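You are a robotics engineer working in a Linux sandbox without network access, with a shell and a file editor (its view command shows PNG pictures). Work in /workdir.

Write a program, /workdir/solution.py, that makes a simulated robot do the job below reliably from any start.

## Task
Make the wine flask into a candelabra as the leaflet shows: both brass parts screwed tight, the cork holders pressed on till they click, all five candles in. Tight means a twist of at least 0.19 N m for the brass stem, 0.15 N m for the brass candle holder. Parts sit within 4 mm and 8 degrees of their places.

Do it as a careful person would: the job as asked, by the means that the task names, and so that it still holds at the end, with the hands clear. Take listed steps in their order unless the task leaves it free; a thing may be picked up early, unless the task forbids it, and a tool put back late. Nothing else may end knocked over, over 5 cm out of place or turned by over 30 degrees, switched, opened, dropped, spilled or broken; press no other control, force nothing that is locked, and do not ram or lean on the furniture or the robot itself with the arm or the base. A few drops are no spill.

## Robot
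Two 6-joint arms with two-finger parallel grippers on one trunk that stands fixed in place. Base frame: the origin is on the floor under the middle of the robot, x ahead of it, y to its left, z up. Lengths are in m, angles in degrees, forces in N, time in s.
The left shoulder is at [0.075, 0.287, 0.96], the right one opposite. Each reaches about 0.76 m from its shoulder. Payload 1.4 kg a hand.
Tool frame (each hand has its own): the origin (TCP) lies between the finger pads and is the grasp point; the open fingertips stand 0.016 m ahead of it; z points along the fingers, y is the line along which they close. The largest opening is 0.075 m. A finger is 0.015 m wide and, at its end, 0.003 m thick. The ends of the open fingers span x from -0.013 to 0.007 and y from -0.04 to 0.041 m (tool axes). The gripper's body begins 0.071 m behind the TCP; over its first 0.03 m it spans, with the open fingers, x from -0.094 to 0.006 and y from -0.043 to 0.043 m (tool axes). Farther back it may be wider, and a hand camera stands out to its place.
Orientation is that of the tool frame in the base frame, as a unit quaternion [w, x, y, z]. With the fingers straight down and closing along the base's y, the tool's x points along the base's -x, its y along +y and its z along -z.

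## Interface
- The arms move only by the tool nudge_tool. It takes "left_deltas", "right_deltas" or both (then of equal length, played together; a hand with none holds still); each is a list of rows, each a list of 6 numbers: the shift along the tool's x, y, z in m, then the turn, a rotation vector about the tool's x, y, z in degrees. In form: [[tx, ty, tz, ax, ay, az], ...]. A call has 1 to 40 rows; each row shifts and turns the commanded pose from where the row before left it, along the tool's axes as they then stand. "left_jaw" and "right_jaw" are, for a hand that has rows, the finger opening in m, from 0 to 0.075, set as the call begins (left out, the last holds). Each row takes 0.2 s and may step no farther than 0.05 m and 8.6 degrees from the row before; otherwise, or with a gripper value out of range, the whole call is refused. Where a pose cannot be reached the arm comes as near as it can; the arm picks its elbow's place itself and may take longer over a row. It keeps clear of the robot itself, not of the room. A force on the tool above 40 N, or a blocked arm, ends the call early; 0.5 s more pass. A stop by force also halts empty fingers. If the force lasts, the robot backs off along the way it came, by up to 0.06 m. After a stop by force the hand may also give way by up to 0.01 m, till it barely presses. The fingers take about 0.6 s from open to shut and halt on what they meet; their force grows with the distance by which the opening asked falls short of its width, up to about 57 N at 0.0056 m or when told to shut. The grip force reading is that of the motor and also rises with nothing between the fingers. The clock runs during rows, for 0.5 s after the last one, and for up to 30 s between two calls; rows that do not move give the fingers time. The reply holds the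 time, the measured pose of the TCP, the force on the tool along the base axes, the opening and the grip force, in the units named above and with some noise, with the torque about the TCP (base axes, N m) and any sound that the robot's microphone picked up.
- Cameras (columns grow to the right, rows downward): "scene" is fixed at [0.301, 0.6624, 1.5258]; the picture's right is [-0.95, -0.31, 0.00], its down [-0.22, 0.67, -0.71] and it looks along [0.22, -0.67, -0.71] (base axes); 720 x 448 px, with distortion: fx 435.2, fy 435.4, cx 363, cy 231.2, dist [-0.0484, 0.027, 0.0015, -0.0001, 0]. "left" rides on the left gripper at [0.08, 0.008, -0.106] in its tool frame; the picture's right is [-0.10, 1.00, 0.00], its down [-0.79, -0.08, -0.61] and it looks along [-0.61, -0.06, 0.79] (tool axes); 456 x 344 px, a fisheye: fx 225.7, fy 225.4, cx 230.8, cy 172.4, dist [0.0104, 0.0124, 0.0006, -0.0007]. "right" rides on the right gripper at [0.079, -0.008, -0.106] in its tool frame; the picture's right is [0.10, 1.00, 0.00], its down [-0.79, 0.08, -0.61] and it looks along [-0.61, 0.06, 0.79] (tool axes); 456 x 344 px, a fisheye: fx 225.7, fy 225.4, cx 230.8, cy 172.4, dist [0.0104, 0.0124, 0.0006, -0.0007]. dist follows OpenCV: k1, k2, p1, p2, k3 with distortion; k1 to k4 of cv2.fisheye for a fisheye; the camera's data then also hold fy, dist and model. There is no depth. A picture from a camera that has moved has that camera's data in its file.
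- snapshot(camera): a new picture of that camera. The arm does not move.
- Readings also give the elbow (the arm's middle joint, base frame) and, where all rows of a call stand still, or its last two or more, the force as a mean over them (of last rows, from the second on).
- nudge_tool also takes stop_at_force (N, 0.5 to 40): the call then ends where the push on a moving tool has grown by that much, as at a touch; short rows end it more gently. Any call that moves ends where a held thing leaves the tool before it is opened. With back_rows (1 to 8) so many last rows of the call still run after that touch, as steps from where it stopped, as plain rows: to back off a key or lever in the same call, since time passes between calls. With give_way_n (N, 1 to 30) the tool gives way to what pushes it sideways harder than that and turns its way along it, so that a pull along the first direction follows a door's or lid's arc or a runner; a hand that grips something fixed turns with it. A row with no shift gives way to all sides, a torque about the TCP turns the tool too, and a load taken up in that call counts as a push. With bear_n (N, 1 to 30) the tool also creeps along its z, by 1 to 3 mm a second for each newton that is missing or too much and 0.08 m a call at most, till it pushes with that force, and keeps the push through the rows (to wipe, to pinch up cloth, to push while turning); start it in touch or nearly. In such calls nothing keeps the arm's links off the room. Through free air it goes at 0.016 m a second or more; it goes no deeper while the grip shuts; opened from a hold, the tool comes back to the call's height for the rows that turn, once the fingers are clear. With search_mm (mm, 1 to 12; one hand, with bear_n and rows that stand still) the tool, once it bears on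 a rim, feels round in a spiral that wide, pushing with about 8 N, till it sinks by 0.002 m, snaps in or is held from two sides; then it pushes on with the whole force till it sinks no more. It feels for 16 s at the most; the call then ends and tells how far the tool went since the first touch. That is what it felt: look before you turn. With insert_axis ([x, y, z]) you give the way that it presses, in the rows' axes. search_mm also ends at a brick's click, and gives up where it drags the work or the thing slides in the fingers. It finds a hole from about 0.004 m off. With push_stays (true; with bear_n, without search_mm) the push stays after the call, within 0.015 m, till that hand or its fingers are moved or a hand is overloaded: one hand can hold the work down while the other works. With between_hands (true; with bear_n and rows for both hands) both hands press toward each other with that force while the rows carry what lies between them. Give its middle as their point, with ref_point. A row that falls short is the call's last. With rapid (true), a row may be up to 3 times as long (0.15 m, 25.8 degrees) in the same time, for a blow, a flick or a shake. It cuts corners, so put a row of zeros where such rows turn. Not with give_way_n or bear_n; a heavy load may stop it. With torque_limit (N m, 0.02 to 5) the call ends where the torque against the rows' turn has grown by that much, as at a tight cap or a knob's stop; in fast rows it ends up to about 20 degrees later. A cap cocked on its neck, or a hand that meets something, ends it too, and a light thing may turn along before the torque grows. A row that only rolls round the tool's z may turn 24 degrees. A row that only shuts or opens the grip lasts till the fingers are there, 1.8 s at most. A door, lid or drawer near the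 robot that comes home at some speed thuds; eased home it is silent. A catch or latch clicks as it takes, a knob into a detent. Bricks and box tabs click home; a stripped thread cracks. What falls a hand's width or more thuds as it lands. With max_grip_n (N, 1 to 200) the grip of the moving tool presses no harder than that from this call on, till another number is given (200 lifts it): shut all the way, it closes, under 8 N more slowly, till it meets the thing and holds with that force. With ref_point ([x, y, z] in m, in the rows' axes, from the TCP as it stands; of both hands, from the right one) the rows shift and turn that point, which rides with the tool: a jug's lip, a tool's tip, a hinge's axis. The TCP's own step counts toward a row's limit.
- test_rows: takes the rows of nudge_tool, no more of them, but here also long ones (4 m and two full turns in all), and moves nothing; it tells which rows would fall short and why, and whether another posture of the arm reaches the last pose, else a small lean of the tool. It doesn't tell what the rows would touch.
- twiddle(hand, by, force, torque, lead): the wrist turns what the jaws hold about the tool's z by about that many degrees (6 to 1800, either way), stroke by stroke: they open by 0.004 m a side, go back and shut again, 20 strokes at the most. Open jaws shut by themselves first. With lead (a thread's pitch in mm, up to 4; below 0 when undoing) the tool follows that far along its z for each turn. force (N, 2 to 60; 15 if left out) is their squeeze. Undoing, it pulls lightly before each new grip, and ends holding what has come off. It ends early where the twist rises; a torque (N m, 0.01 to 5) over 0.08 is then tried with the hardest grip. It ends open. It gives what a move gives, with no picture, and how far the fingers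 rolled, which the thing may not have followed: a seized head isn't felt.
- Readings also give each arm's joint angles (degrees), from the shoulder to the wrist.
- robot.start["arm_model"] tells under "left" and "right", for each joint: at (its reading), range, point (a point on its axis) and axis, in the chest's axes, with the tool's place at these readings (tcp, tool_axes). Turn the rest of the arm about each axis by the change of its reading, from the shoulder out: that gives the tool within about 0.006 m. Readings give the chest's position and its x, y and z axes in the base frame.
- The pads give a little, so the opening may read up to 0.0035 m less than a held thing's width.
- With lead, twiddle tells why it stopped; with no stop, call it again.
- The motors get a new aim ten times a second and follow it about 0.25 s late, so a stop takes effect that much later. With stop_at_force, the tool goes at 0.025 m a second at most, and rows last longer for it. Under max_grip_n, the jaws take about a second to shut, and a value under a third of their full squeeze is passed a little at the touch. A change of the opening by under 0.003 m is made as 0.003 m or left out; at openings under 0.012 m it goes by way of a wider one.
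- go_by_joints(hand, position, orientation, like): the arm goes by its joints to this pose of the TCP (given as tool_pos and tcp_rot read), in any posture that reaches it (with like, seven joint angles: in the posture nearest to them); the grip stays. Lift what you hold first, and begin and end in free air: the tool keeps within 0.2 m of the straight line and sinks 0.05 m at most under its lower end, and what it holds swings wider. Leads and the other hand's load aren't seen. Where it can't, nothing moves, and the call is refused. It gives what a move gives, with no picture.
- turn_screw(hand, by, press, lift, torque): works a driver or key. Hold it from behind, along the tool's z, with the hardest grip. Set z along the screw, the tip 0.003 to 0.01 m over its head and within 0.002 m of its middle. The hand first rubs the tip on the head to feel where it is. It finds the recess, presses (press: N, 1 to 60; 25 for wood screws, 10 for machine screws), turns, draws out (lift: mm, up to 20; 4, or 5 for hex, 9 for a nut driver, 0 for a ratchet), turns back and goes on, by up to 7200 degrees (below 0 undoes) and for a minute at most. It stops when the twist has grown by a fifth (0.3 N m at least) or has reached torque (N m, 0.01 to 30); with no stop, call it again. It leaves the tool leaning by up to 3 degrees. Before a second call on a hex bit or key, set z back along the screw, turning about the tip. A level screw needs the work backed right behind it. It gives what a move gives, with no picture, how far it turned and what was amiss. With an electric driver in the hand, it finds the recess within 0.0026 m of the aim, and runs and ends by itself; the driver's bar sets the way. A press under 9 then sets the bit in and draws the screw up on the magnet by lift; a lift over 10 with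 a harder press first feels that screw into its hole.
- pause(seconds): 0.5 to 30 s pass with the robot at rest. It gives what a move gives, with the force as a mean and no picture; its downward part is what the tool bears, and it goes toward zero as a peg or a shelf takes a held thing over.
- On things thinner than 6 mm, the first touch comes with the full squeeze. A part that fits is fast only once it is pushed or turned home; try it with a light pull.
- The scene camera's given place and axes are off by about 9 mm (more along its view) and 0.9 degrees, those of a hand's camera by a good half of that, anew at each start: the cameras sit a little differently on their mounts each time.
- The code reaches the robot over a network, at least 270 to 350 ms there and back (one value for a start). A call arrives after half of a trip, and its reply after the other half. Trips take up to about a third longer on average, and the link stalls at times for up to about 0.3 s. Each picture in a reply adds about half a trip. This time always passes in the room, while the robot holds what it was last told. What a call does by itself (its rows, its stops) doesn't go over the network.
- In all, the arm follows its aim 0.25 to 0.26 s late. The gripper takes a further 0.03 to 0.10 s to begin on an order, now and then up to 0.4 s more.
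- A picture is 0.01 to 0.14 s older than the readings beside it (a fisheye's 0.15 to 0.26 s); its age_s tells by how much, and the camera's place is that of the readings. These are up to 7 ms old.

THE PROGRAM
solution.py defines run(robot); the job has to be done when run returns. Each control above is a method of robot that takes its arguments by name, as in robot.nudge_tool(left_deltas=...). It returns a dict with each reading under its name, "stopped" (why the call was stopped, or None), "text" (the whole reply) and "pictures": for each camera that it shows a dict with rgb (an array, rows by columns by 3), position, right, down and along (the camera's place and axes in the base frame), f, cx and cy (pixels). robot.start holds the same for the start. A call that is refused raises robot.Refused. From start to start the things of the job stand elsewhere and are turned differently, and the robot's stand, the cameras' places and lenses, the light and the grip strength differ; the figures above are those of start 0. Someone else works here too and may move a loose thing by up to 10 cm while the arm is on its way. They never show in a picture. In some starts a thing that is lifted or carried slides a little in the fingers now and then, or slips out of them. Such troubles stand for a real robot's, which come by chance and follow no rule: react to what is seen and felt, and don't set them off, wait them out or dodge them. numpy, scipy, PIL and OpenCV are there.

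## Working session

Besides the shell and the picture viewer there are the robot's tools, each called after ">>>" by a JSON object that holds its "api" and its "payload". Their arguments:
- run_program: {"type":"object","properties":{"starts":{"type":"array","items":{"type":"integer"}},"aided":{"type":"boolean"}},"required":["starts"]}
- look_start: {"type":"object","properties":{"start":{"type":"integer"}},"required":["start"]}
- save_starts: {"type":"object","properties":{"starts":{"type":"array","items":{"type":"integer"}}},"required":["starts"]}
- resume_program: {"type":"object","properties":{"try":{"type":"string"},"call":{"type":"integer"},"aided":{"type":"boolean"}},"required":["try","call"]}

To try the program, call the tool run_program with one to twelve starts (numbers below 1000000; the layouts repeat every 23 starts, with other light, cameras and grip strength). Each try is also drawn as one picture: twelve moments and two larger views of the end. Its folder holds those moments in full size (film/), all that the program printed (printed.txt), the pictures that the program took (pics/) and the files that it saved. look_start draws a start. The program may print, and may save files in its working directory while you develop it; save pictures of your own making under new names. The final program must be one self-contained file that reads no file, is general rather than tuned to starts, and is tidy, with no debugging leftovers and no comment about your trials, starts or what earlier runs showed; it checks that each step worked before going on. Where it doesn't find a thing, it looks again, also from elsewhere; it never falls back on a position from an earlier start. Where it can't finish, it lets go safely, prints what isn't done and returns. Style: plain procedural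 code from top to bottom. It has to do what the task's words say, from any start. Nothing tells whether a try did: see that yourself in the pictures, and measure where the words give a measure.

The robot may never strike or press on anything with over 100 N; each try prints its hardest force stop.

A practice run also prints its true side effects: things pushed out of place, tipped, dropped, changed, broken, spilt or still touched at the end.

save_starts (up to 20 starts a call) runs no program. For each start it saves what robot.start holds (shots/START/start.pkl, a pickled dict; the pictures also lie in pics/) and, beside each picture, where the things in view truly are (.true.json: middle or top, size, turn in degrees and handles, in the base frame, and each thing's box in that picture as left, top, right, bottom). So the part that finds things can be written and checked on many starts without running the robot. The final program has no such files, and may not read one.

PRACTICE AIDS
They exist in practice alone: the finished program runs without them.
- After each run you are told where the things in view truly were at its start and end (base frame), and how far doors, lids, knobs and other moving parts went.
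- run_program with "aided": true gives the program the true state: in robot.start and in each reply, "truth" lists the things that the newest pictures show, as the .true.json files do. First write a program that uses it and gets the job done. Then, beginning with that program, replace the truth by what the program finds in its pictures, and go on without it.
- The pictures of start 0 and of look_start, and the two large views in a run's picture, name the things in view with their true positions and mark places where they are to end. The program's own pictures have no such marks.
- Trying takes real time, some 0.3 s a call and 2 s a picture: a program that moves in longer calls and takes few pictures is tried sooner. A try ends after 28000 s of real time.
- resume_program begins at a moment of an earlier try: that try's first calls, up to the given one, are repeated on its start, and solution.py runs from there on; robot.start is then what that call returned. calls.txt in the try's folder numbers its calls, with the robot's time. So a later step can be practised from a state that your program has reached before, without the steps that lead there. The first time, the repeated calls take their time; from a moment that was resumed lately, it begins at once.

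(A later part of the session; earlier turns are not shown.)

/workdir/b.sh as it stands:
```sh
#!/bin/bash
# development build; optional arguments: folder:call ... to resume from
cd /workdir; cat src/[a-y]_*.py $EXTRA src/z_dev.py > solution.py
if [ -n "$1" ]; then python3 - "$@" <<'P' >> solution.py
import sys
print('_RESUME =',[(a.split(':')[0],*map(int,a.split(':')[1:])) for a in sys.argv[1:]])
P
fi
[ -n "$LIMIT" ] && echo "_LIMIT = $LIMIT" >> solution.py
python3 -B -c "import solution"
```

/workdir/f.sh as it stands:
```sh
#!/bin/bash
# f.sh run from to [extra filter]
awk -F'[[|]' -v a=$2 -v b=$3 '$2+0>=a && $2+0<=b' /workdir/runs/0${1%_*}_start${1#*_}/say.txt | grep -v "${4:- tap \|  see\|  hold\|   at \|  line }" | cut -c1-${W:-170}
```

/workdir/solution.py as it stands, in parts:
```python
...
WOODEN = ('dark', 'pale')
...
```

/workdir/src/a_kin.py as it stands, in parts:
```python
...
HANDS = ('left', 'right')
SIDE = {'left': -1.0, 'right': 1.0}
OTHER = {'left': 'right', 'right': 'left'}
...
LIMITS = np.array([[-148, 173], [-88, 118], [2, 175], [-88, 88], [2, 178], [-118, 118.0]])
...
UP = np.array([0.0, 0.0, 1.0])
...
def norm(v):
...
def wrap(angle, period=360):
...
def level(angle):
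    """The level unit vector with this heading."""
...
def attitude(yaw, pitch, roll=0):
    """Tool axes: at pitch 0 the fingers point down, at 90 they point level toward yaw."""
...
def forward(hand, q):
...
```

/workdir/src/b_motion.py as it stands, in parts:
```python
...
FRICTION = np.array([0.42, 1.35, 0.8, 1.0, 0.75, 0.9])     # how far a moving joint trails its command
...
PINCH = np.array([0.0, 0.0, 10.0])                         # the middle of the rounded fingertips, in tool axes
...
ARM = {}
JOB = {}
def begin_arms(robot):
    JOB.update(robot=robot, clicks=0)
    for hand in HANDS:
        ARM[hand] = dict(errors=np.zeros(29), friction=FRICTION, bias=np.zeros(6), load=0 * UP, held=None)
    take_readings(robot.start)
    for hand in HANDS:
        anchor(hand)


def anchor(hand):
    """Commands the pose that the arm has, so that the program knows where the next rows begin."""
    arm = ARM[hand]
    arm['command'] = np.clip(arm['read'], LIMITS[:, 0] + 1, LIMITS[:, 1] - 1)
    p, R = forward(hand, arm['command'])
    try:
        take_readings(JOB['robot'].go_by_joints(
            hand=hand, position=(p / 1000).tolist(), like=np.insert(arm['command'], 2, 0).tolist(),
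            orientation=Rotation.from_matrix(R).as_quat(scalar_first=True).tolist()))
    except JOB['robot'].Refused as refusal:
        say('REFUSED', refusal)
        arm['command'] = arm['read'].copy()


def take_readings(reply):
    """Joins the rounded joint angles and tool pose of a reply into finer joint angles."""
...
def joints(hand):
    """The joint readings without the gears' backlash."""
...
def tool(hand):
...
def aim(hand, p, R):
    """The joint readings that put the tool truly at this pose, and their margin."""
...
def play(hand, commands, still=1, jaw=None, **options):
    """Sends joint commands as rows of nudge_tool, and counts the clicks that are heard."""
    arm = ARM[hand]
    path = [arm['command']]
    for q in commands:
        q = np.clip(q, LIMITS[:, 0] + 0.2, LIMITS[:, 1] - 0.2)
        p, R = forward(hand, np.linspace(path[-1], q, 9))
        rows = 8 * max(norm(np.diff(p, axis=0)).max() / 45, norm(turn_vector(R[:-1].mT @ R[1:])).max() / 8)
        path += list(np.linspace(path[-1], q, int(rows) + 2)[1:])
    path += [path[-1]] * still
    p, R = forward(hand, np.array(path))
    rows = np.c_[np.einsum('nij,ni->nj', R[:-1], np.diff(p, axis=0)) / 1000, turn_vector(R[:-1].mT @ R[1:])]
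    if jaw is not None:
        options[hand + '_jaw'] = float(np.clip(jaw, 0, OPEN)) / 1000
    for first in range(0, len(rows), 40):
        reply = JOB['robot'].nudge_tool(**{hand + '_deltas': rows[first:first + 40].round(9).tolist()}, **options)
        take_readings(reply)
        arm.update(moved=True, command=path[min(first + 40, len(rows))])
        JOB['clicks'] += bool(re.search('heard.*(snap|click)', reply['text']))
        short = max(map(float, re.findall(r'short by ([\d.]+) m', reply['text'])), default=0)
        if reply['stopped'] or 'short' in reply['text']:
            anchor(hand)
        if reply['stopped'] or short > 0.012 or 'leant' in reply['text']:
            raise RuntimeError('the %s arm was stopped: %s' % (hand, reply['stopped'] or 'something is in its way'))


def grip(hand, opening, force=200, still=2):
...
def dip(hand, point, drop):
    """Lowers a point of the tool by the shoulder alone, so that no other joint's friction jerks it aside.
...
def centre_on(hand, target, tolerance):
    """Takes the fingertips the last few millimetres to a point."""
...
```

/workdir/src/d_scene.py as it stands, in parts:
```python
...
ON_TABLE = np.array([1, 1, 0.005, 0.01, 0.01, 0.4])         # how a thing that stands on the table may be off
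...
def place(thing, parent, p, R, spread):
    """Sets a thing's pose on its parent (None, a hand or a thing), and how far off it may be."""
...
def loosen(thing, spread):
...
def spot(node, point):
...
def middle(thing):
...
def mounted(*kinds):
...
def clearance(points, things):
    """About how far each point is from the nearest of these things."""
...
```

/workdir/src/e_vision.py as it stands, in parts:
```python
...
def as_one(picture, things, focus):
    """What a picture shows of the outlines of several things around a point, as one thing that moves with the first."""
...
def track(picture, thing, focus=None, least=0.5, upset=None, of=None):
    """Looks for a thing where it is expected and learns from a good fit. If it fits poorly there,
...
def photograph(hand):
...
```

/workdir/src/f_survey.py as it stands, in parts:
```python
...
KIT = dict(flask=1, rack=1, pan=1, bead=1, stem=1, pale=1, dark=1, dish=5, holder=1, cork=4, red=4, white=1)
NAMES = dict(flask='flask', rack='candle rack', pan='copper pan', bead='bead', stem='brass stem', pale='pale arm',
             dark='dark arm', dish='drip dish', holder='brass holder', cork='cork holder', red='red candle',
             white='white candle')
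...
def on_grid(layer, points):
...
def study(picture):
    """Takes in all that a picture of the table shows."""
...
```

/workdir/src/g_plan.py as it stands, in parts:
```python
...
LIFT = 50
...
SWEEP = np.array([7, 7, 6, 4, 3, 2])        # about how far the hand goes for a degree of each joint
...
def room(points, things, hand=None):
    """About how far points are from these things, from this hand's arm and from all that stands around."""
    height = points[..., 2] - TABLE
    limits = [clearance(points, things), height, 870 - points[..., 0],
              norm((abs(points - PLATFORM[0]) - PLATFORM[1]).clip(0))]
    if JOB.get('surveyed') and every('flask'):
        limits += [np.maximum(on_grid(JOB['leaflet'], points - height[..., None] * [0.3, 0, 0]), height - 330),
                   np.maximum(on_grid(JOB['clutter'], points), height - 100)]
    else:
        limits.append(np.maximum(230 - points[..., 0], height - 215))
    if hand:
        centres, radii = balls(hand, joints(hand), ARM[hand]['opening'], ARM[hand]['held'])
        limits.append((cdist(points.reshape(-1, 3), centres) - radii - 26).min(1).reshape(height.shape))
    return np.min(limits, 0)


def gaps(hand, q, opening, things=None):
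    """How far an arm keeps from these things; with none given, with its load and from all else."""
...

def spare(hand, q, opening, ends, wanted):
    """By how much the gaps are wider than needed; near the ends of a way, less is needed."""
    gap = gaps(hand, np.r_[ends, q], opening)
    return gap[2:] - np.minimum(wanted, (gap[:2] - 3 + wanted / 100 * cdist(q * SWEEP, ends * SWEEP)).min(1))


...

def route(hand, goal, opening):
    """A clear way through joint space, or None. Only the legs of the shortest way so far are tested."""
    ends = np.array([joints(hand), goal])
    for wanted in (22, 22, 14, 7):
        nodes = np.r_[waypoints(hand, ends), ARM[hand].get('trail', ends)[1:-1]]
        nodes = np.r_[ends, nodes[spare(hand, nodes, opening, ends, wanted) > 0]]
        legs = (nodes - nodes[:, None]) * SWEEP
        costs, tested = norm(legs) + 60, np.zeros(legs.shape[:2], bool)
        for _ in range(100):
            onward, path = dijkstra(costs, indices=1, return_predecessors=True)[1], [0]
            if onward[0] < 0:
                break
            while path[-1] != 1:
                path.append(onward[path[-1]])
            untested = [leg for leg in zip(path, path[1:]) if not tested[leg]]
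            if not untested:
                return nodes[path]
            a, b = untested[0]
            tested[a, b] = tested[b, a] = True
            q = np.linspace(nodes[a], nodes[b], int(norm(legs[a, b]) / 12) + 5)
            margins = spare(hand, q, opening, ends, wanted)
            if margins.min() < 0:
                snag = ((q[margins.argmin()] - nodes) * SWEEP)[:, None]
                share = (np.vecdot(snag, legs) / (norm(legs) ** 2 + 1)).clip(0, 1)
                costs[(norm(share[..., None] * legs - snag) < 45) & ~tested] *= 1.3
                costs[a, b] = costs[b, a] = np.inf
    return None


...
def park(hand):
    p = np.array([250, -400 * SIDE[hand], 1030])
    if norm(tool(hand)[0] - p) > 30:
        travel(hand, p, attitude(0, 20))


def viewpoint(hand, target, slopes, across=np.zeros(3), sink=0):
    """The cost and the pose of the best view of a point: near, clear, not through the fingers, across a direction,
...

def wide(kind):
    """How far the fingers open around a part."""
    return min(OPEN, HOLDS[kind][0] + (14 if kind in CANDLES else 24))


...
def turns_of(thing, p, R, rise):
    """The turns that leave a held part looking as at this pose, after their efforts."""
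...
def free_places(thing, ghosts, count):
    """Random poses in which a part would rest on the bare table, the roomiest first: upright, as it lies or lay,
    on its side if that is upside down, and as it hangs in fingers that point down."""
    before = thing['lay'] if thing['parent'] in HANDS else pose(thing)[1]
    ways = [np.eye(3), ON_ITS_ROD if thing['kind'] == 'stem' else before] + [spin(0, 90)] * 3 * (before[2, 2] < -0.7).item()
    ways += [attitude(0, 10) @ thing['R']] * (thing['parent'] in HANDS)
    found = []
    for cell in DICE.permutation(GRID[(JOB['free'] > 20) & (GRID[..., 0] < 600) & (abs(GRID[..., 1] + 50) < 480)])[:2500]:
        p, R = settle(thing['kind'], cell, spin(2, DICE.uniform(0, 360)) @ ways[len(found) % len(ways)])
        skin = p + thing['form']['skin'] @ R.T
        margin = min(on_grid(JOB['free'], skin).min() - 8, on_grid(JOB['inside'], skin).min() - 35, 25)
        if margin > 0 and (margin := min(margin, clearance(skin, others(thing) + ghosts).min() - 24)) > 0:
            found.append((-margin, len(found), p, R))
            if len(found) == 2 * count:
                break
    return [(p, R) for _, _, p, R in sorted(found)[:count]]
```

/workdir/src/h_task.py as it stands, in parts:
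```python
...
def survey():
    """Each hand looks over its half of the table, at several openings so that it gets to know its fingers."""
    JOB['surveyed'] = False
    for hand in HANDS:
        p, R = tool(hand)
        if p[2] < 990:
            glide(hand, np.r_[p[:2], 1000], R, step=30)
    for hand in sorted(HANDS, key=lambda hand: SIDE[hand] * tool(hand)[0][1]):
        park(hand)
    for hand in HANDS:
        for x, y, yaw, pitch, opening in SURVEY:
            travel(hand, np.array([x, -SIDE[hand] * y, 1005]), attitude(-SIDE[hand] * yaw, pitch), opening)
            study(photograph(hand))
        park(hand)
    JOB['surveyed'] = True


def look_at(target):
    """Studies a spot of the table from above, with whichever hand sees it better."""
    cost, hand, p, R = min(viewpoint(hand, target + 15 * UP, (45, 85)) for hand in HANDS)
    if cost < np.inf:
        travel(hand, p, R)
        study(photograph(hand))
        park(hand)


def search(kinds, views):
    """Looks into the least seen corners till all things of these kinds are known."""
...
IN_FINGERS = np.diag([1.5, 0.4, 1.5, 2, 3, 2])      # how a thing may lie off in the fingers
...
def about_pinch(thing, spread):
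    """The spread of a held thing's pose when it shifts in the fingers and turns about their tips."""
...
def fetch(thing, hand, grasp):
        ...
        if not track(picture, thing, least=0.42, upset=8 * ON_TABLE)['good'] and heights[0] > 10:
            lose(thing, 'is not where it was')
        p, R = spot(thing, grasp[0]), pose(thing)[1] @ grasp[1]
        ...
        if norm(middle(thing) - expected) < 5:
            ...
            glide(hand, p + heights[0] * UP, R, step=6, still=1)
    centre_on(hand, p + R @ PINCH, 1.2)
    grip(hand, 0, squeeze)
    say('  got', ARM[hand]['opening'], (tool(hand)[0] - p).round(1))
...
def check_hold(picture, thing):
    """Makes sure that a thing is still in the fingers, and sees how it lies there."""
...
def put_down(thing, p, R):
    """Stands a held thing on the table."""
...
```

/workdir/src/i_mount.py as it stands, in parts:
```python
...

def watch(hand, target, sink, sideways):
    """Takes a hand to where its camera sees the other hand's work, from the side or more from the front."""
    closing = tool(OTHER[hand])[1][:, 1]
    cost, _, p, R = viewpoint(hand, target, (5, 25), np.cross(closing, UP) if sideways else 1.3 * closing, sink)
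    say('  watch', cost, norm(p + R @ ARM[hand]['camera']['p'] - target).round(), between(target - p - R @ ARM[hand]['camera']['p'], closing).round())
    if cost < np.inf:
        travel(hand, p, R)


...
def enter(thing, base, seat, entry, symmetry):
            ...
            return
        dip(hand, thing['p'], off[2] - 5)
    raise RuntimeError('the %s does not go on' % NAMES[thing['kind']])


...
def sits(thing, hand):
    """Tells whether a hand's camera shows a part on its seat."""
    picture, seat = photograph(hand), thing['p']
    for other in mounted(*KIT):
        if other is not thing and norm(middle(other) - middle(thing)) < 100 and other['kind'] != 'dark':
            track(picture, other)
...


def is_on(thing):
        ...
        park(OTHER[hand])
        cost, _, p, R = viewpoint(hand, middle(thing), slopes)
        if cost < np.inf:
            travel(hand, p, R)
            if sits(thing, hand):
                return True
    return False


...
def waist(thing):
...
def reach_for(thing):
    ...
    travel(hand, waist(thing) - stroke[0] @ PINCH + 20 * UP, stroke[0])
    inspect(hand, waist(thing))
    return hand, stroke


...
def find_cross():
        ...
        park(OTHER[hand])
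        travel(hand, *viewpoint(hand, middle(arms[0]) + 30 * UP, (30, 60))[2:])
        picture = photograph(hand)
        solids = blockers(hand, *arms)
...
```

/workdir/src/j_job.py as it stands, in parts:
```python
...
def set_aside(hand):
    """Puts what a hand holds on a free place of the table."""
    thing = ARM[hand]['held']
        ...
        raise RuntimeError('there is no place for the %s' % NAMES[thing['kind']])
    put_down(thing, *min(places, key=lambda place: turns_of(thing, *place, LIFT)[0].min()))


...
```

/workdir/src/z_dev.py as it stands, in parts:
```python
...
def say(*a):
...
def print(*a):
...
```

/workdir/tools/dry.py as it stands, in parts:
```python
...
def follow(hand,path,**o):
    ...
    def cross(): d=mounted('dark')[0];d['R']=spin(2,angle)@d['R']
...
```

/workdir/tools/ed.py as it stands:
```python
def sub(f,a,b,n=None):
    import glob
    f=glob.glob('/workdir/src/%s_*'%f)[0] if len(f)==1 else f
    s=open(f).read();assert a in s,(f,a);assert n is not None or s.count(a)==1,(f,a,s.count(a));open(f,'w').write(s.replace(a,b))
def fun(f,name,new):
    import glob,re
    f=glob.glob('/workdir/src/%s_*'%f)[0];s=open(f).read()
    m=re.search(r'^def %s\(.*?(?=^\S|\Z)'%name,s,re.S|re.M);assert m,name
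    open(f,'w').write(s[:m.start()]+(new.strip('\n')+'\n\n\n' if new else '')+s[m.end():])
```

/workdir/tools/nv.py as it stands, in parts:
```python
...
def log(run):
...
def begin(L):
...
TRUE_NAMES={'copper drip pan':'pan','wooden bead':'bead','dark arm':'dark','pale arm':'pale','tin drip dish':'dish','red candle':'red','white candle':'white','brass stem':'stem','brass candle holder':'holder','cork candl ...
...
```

```bash
cd /workdir && ./py - <<'P'
from ed import *
fun('b','anchor','''
def anchor(hand):
    """Commands the pose that the arm has, so that the program knows exactly where the next rows begin."""
    arm = ARM[hand]
    arm.update(command=np.clip(arm['read'], LIMITS[:, 0] + 1, LIMITS[:, 1] - 1), bias=np.zeros(6))
    p, R = forward(hand, arm['command'])
    try:
        take_readings(JOB['robot'].go_by_joints(
            hand=hand, position=(p / 1000).tolist(), like=np.insert(arm['command'], 2, 0).tolist(),
            orientation=Rotation.from_matrix(R).as_quat(scalar_first=True).tolist()))
    except JOB['robot'].Refused:
        say('REFUSED')
        arm['command'] = arm['read'].copy()
''')
sub('b',"friction=FRICTION, bias=np.zeros(6), load=0 * UP, held=None)","friction=FRICTION, load=0 * UP, held=None, leaning=False)")
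sub('b',"""        arm.update(moved=True, command=path[min(first + 40, len(rows))])
""","""        leaning = bool(re.search(hand + r' [\\w ]*leant', reply['text']))
        bumped = leaning and not arm['leaning']
        arm.update(moved=True, leaning=leaning, command=path[min(first + 40, len(rows))])
""")
sub('b',"""        if reply['stopped'] or 'short' in reply['text']:
            anchor(hand)
        if reply['stopped'] or short > 0.012 or 'leant' in reply['text']:
""","""        for halted in HANDS if reply['stopped'] else [hand] * ('short' in reply['text']):
            anchor(halted)
        if reply['stopped'] or short > 0.012 or bumped:
""")
sub('g',"np.maximum(on_grid(JOB['clutter'], points), height - 100)","np.maximum(on_grid(JOB['clutter'], points) - 15, height - 100)")
fun('g','travel','''
def take(hand, path):
    """Goes along a way, easing into and out of each leg."""
    ARM[hand]['trail'], rows = path, []
    for a, b in zip(path, path[1:]):
        count = int(max(norm((b - a) * SWEEP) / 36, norm(b - a) / 6)) + 3
        rows += list(a + np.outer(0.5 - 0.5 * np.cos(np.linspace(0, np.pi, count)[1:]), b - a))
    follow(hand, rows, still=3)


def travel(hand, p, R):
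    path = route(hand, p, R)
    if path is None:
        raise RuntimeError('no clear way for the %s arm' % hand)
    take(hand, path)
''')
sub('g',"""def route(hand, goal, opening):
    \"\"\"A clear way through joint space, or None. Only the legs of the shortest way so far are tested.\"\"\"
    ends = np.array([joints(hand), goal])
    for wanted in (22, 22, 14, 7):
""","""def route(hand, p, R):
    \"\"\"A clear way through joint space to a tool pose, or None. Only the legs of the shortest way so far are tested.\"\"\"
    goal, margin = aim(hand, p, R)
    ends = np.array([joints(hand), goal])
    for wanted in (22, 22, 14, 7) if margin > 0 else ():
""")
sub('g',"spare(hand, nodes, opening, ends, wanted)","spare(hand, nodes, ends, wanted)")
sub('g',"spare(hand, q, opening, ends, wanted)","spare(hand, q, ends, wanted)",0)
sub('g',"gap = gaps(hand, np.r_[ends, q], opening)","gap = gaps(hand, np.r_[ends, q], ARM[hand]['opening'])")
sub('g',"        travel(hand, p, attitude(0, 20))\n","        travel(hand, p, attitude(0, 20))\n        anchor(hand)\n")
sub('g',"def wide(kind):","""def face(hands, *view):
    \"\"\"Takes the one of these hands that gets the best view there. Returns that hand, or None.\"\"\"
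    for _ in range(3):
        cost, hand, p, R = min(viewpoint(hand, *view) for hand in hands)
        path = route(hand, p, R) if cost < np.inf else None
        say('  watch', hand, cost, norm(p + R @ ARM[hand]['camera']['p'] - view[0]).round(), path is not None)
        if path is not None:
            take(hand, path)
            return hand
    return None


def wide(kind):""")
sub('g',"""        margin = min(on_grid(JOB['free'], skin).min() - 8, on_grid(JOB['inside'], skin).min() - 35, 25)
""","""        wanted = dict(free=8, clutter=70, inside=35 if abs(R[2, 2]) > 0.7 else 85)
        margin = min(25, *(on_grid(JOB[layer], skin).min() - least for layer, least in wanted.items()))
""")
sub('h',"""attitude(-SIDE[hand] * yaw, pitch), opening)
""","""attitude(-SIDE[hand] * yaw, pitch))
            grip(hand, opening)
""")
fun('h','look_at','''
def look_at(target):
    """Studies a spot of the table from above, with whichever hand sees it better."""
    hand = face(HANDS, target + 15 * UP, (45, 85))
    if hand:
        study(photograph(hand))
        park(hand)
''')
sub('h',"    centre_on(hand, p + R @ PINCH, 1.2)\n","""    if norm(tool(hand)[0] - p) > 22:
        raise RuntimeError('something is in the way to the %s' % NAMES[thing['kind']])
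    centre_on(hand, p + R @ PINCH, 1.2)
""")
fun('i','watch','''
def watch(hand, target, sink, sideways):
    """Takes a hand to where its camera sees the other hand's work, from the side or more from the front."""
    closing = tool(OTHER[hand])[1][:, 1]
    face([hand], target, (5, 25), np.cross(closing, UP) if sideways else 1.3 * closing, sink)
''')
sub('i',"""        cost, _, p, R = viewpoint(hand, middle(thing), slopes)
        if cost < np.inf:
            travel(hand, p, R)
            if sits(thing, hand):
                return True
""","""        if face([hand], middle(thing), slopes) and sits(thing, hand):
            return True
""")
sub('i',"        travel(hand, *viewpoint(hand, middle(arms[0]) + 30 * UP, (30, 60))[2:])\n","        face([hand], middle(arms[0]) + 30 * UP, (30, 60))\n")
fun('i','inspect','''
def sight_work(picture, focus, *but):
    """Fits the candelabra as a whole, so that its small parts aren't mistaken for something behind them."""
    parts = [thing for kind in KIT for thing in mounted(kind) if thing not in but]
    fit = track(picture, as_one(picture, parts, focus), least=0.4, upset=6 * ON_TABLE)
    say('  see all', picture['hand'][0], '%.2f %.0f' % (fit['score'], fit['surprise']), fit['upset'])
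    return fit['good']


def inspect(hand, focus, *but):
    """Looks at a point of the candelabra and at the part that is held there. Tells whether both were seen."""
    picture = photograph(hand)
    seen = sight_work(picture, focus, *but)
    for distance, _, thing in sorted((clearance(focus[None], [thing])[0], thing['number'], thing) for thing in mounted(*KIT)):
        if distance < 50 and thing not in but:
            whole = thing['kind'] in WOODEN and norm((focus - middle(thing))[:2]) < 20
            fit = track(picture, thing, None if whole else focus, 0.45)
            say('  see', thing['kind'], hand[0], '%.2f %.0f' % (fit['score'], fit['surprise']))
            seen |= fit['good']
    if ARM[OTHER[hand]]['held']:
        pinch = spot(OTHER[hand], PINCH)
        track(picture, as_one(picture, [ARM[OTHER[hand]]['fingers']], pinch), pinch, 0.4)
    return all([check_hold(picture, arm['held']) for arm in ARM.values() if arm['held']]) and seen
''')
sub('i',"inspect(hand, waist(thing))","inspect(hand, waist(thing), *mounted(*WOODEN))",0)
sub('i',"    picture, seat = photograph(hand), thing['p']\n","    picture, seat = photograph(hand), thing['p']\n    sight_work(picture, middle(thing), thing)\n")
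sub('i',"        dip(hand, thing['p'], off[2] - 5)\n","        dip(hand, thing['p'], off[2] - 5)\n        loosen(thing, about_pinch(thing, IN_FINGERS))\n")
sub('j',"""    put_down(thing, *min(places, key=lambda place: turns_of(thing, *place, LIFT)[0].min()))
""","""    places = [(p + drop * UP, R, drop) for p, R in places for drop in (0, 12, 25)]
    put_down(thing, *min(places, key=lambda place: turns_of(thing, *place[:2], LIFT)[0].min() + 2 * place[2])[:2])
""")
sub('j','"""Puts what a hand holds on a free place of the table."""','"""Puts what a hand holds on a free place of the table, or just over it if the fingers would get there first."""')
P
./b.sh; grep " ON red\| ON white\|ON cork" runs/041_start40/say.txt | tail -26; ./py tools/w.py "41_40:-501,-502,-503,-504,-505" 1.6 3 "(110,0,350,200)"
```

```text
[951|307]   ON cork l 0.71 0.97 0.79 True [0.2 0.5 2.4] 2.20
[952|308]   ON cork r 0.53 1.00 1.00 False [-0.5 -0.  -0.3] 2.90
[1040|331]   ON cork l 0.76 0.92 0.79 True [ 0.7 -0.2  3.1] 1.90
[1041|332]   ON cork r 0.56 0.94 0.78 False [ 0.2  1.  -0.1] 3.50
[1151|348]   ON cork l 0.60 0.97 0.57 True [0.1 0.  2.7] 2.20
[1152|349]   ON cork r 0.54 1.00 0.95 False [-0.1  2.2 -0.3] 4.80
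[1251|368]   ON cork l 0.69 0.91 0.64 False [-0.   0.   0.4] 0.40
[1252|369]   ON cork r 0.66 1.00 1.00 True [-0.2  0.1  1.1] 2.10
[1335|394]   ON red l 0.84 0.10 0.74 False [-0.1 -0.1  0.2] 1.80
[1336|395]   ON red r 0.88 0.87 0.80 False [-0.1  0.1  0.1] 1.90
[1397|414]   ON red l 0.74 0.95 0.71 False [-0.2  0.   0. ] 2.10
[1398|415]   ON red r 0.73 0.88 0.80 False [-0.  -0.1  0.3] 2.50
[1468|440]   ON white l 0.81 1.00 0.73 False [-0.  -0.   0.1] 0.20
[1469|441]   ON white r 0.81 0.87 0.80 False [0.1 0.2 0.4] 0.50
[1531|458]   ON red l 0.80 0.30 0.74 False [-0.2  0.   0.2] 1.90
[1532|459]   ON red r 0.82 0.91 0.79 False [-0.  -0.1  0.1] 2.20
[1682|499]   ON red l 0.86 1.00 0.77 False [0.  0.2 0.1] 2.50
[1683|500]   ON red r 0.74 0.88 0.82 True [-0.3 -0.1  1.4] 4.20
[1686|501]   ON white l 0.84 0.91 0.78 False [-0.1  0.   0. ] 0.50
[1688|502]   ON red l 0.58 0.89 0.78 False [ 0.  -0.   0.1] 7.30
[1690|503]   ON red l 0.80 0.95 0.79 False [ 0.1 -0.   0.2] 1.80
[1692|504]   ON red l 0.84 0.84 0.78 False [0.  0.  0.2] 2.40
[1695|505]   ON red l 0.68 1.00 0.77 False [ 0. -0.  0.] 2.10
```

View /workdir/v/a.png

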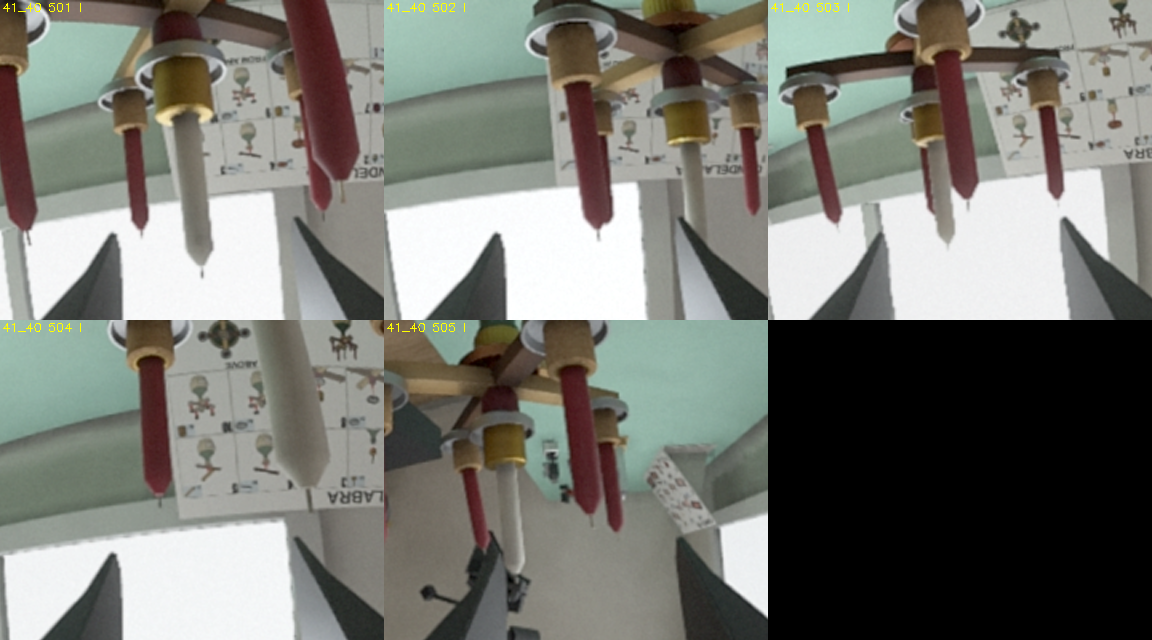

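```bash
cd /workdir && cat > tools/end.py <<'P'
# end.py runs: true offsets and tilts of the mounted parts in the last pictures
from nv import *
for run in sys.argv[1:]:
    L=log(run);T=[]
    for t,c,r in L[::-1][:40]:
        for x in r.get('truth') or []:
            k=TRUE_NAMES.get(x['name']);p=np.array(x['centre'])*1e3
            if k and p[2]>930 and not any(k==kk and norm(p-pp)<60 for kk,pp,_ in T): T.append((k,p,x))
    g=lambda k:[(p,x) for kk,p,x in T if kk==k]
    try: c=g('stem')[0][0];yaw=g('dark')[0][1]['yaw']
    except IndexError: print(run,'-');continue
    pegs=np.r_[[c],c+86*level(yaw+np.arange(4)*90.)]
    f=lambda p,x:'%.0f/%.0f/%d'%(norm((pegs-p)[:,:2]).min(),p[2]%100,x['tilt'])
    print(run,'x%.0f'%wrap(g('pale')[0][1]['yaw']-yaw-90,180) if g('pale') else '',*[k+' '+' '.join(f(*a) for a in g(k)) for k in('stem','holder','dish','cork','red','white')])
P
./py tools/end.py 41_5 41_30 41_31 41_40 41_44 41_47 41_52 41_55 41_69; W=120 ./f.sh 41_40 1655 1684 "  see\| tap"
```

```text
41_5 x0 stem 0/65/0 holder 0/11/0 dish 1/99/0 2/75/0 1/75/0 2/75/0 1/75/0 cork  red 1/30/0 1/30/0 1/30/0 1/30/1 white 0/54/0
41_30 x0 stem 0/65/0 holder 0/11/0 dish 0/75/0 2/75/0 1/75/0 1/99/0 1/75/0 cork  red 1/30/1 0/30/0 2/30/0 1/30/1 white 0/54/0
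41_31 x0 stem 0/65/0 holder 0/11/0 dish 1/75/0 2/75/0 1/75/0 1/99/0 2/75/1 cork  red 2/30/2 3/30/2 2/30/0 2/31/1 white 0/54/0
41_40 x1 stem 0/65/0 holder 0/11/0 dish 2/75/0 1/99/0 2/75/0 2/75/0 2/75/0 cork  red 2/31/1 2/30/1 1/30/2 7/30/8 white 0/54/0
41_44 x0 stem 0/65/0 holder 0/11/0 dish 2/75/0 1/75/0 1/75/0 1/75/0 1/99/0 cork  red 2/30/1 1/30/1 2/30/0 2/30/2 white 0/54/0
41_47 x0 stem 0/65/0 holder 0/11/0 dish 2/75/0 1/75/0 1/75/0 0/99/0 1/75/0 cork  red 1/30/0 1/30/0 2/30/2 2/30/1 white 0/54/0
41_52 x0 stem 0/65/0 holder 0/11/0 dish 2/75/0 1/75/0 0/75/0 1/99/0 1/75/0 cork  red 2/30/0 1/30/0 2/30/1 2/30/1 white 0/54/0
41_55 x-1 stem 0/65/0 holder 0/11/0 dish 2/75/0 0/75/0 2/75/0 2/75/0 1/99/0 cork  red 2/30/0 0/30/0 2/30/0 3/30/1 white 0/54/0
41_69 x1 stem 0/65/0 holder 0/11/0 dish 1/75/0 1/75/0 1/99/0 3/75/0 2/75/0 cork  red 2/30/0 2/31/1 2/30/0 2/30/2 white 0/54/0
[1655|486]   watch 7.07 309.00 120.00
[1658|487]   hold l 0.71 1 False [29.6 -0.5 43.5] [-0.6   0.01 -0.8 ]
[1659|488]   hold r 0.56 8 False [28.9 -0.2 43.7] [-0.58  0.   -0.81]
[1659|488]   line [0.35 0.37 5.6 ] miss 1.40 askew 1.2
[1661|489]   hold l 0.69 0 False [28.9 -0.3 43.7] [-0.58  0.01 -0.81]
[1662|490]   hold r 0.63 5 False [28.2 -0.1 43.9] [-0.58  0.   -0.82]
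[1662|490]   line [-0.01  0.09  5.55] miss 0.93 askew 1.4
[1665|491]   hold l 0.67 0 False [28.2 -0.1 44. ] [-0.58  0.   -0.81]
[1666|492]   hold r 0.69 2 False [27.8 -0.  44.1] [-0.58  0.   -0.82]
[1666|492]   line [-0.41 -0.01  5.47] miss 0.59 askew 1.3
[1671|493]   hold l 0.67 0 False [27.8 -0.  44.1] [-0.58  0.   -0.81]
[1672|494]   hold r 0.68 2 False [27.6  0.  44.2] [-0.58  0.   -0.81]
[1672|494]   line [-0.55 -0.73  5.29] miss 0.26 askew 1.2
[1674|495]   hold l 0.85 1 False [27.6  0.  44.2] [-0.58  0.   -0.82]
[1675|496]   hold r 0.69 2 False [27.5 -0.  44.2] [-0.58  0.   -0.82]
[1675|496]   DIP red 1 [-1.  -0.3 -9.5] [-1.3  1.  -0.  -0.6 -0.6 -1. ]
[1677|497]   hold l 0.85 0 False [27.5 -0.1 44.2] [-0.58  0.   -0.82]
[1678|498]   hold r 0.67 1 False [27.5 -0.  44.3] [-0.58  0.   -0.82]
[1678|498]   down [-0.9 -0.5  1. ] [-1.2  1.3  0.8]
[1682|499]   ON red l 0.86 1.00 0.77 False [0.  0.2 0.1] 2.50
[1683|500]   ON red r 0.74 0.88 0.82 True [-0.3 -0.1  1.4] 4.20
[1683|500] STEP look the candelabra over
```

```bash
cd /workdir && ./py - <<'P'
from nv import *
L=log('41_40')
for t,c,r in L[1:]:
    if c['call']>=1674:
        if t=='snapshot': print(c['call'],c['pic'],[(x['name'][:3],x['centre'],x['tilt']) for x in r['truth'] if norm(np.array(x['centre'][:2])-[.33,-.086])<.02])
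        else: print(c['call'],[r[h+'_tool_pos'] for h in HANDS],[r[h+'_opening'] for h in HANDS])
P
./py tools/w.py "41_40:497,498,499,500" 1.4 2
```

```text
1674 495 [('red', [0.331, -0.087, 1.033], 2), ('tin', [0.329, -0.086, 0.975], 0)]
1675 496 [('red', [0.331, -0.087, 1.033], 2), ('tin', [0.329, -0.086, 0.975], 0)]
1676 [[0.4206, 0.0544, 1.0919], [0.3283, -0.0862, 1.0463]] [0.0748, 0.0119]
1677 497 [('red', [0.331, -0.086, 1.031], 2), ('tin', [0.329, -0.086, 0.975], 0)]
1678 498 [('red', [0.331, -0.086, 1.031], 2), ('tin', [0.329, -0.086, 0.975], 0)]
1679 [[0.4206, 0.0544, 1.0919], [0.3283, -0.0865, 1.0466]] [0.0748, 0.0119]
1680 [[0.4206, 0.0544, 1.0919], [0.3278, -0.0859, 1.0466]] [0.0748, 0.027]
1681 [[0.4206, 0.0544, 1.0919], [0.3297, -0.0855, 1.0707]] [0.0748, 0.027]
1682 499 [('red', [0.334, -0.084, 1.03], 8), ('tin', [0.329, -0.086, 0.975], 0)]
1683 500 [('red', [0.334, -0.084, 1.03], 8), ('tin', [0.329, -0.086, 0.975], 0)]
1684 [[0.4206, 0.0543, 1.0919], [0.25, -0.3946, 1.033]] [0.0748, 0.027]
1685 [[0.3612, -0.003, 1.0842], [0.2501, -0.3947, 1.0331]] [0.0748, 0.027]
1686 501 [('red', [0.334, -0.084, 1.03], 8), ('tin', [0.329, -0.086, 0.975], 0)]
1687 [[0.3123, -0.0775, 1.0801], [0.2501, -0.3947, 1.0331]] [0.0748, 0.027]
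1688 502 [('red', [0.334, -0.084, 1.03], 8), ('tin', [0.329, -0.086, 0.975], 0)]
1689 [[0.2991, 0.0524, 1.0864], [0.2501, -0.3947, 1.0331]] [0.0748, 0.027]
1690 503 [('red', [0.334, -0.084, 1.03], 8), ('tin', [0.329, -0.086, 0.975], 0)]
1691 [[0.4451, -0.0389, 1.1056], [0.2501, -0.3947, 1.0331]] [0.0748, 0.027]
1692 504 [('red', [0.334, -0.084, 1.03], 8), ('tin', [0.329, -0.086, 0.975], 0)]
1693 [[0.4257, 0.0709, 1.0945], [0.2501, -0.3946, 1.0331]] [0.0748, 0.027]
1694 [[0.4257, 0.0709, 1.0945], [0.2501, -0.3946, 1.0331]] [0.0748, 0.027]
1695 505 [('red', [0.334, -0.084, 1.03], 8), ('tin', [0.329, -0.086, 0.975], 0)]
1696 [[0.4265, 0.071, 1.0955], [0.2501, -0.3946, 1.0331]] [0.0748, 0.027]
1697 [[0.4265, 0.0711, 1.0955], [0.2501, -0.3946, 1.0331]] [0.0748, 0.027]
1698 [[0.4265, 0.0711, 1.0955], [0.2498, -0.3949, 1.0337]] [0.0748, 0.027]
1699 [[0.4265, 0.0711, 1.0955], [0.2495, -0.3945, 1.0346]] [0.0748, 0.041]
1700 [[0.2384, 0.39, 1.0259], [0.2495, -0.3945, 1.0346]] [0.0748, 0.041]
```

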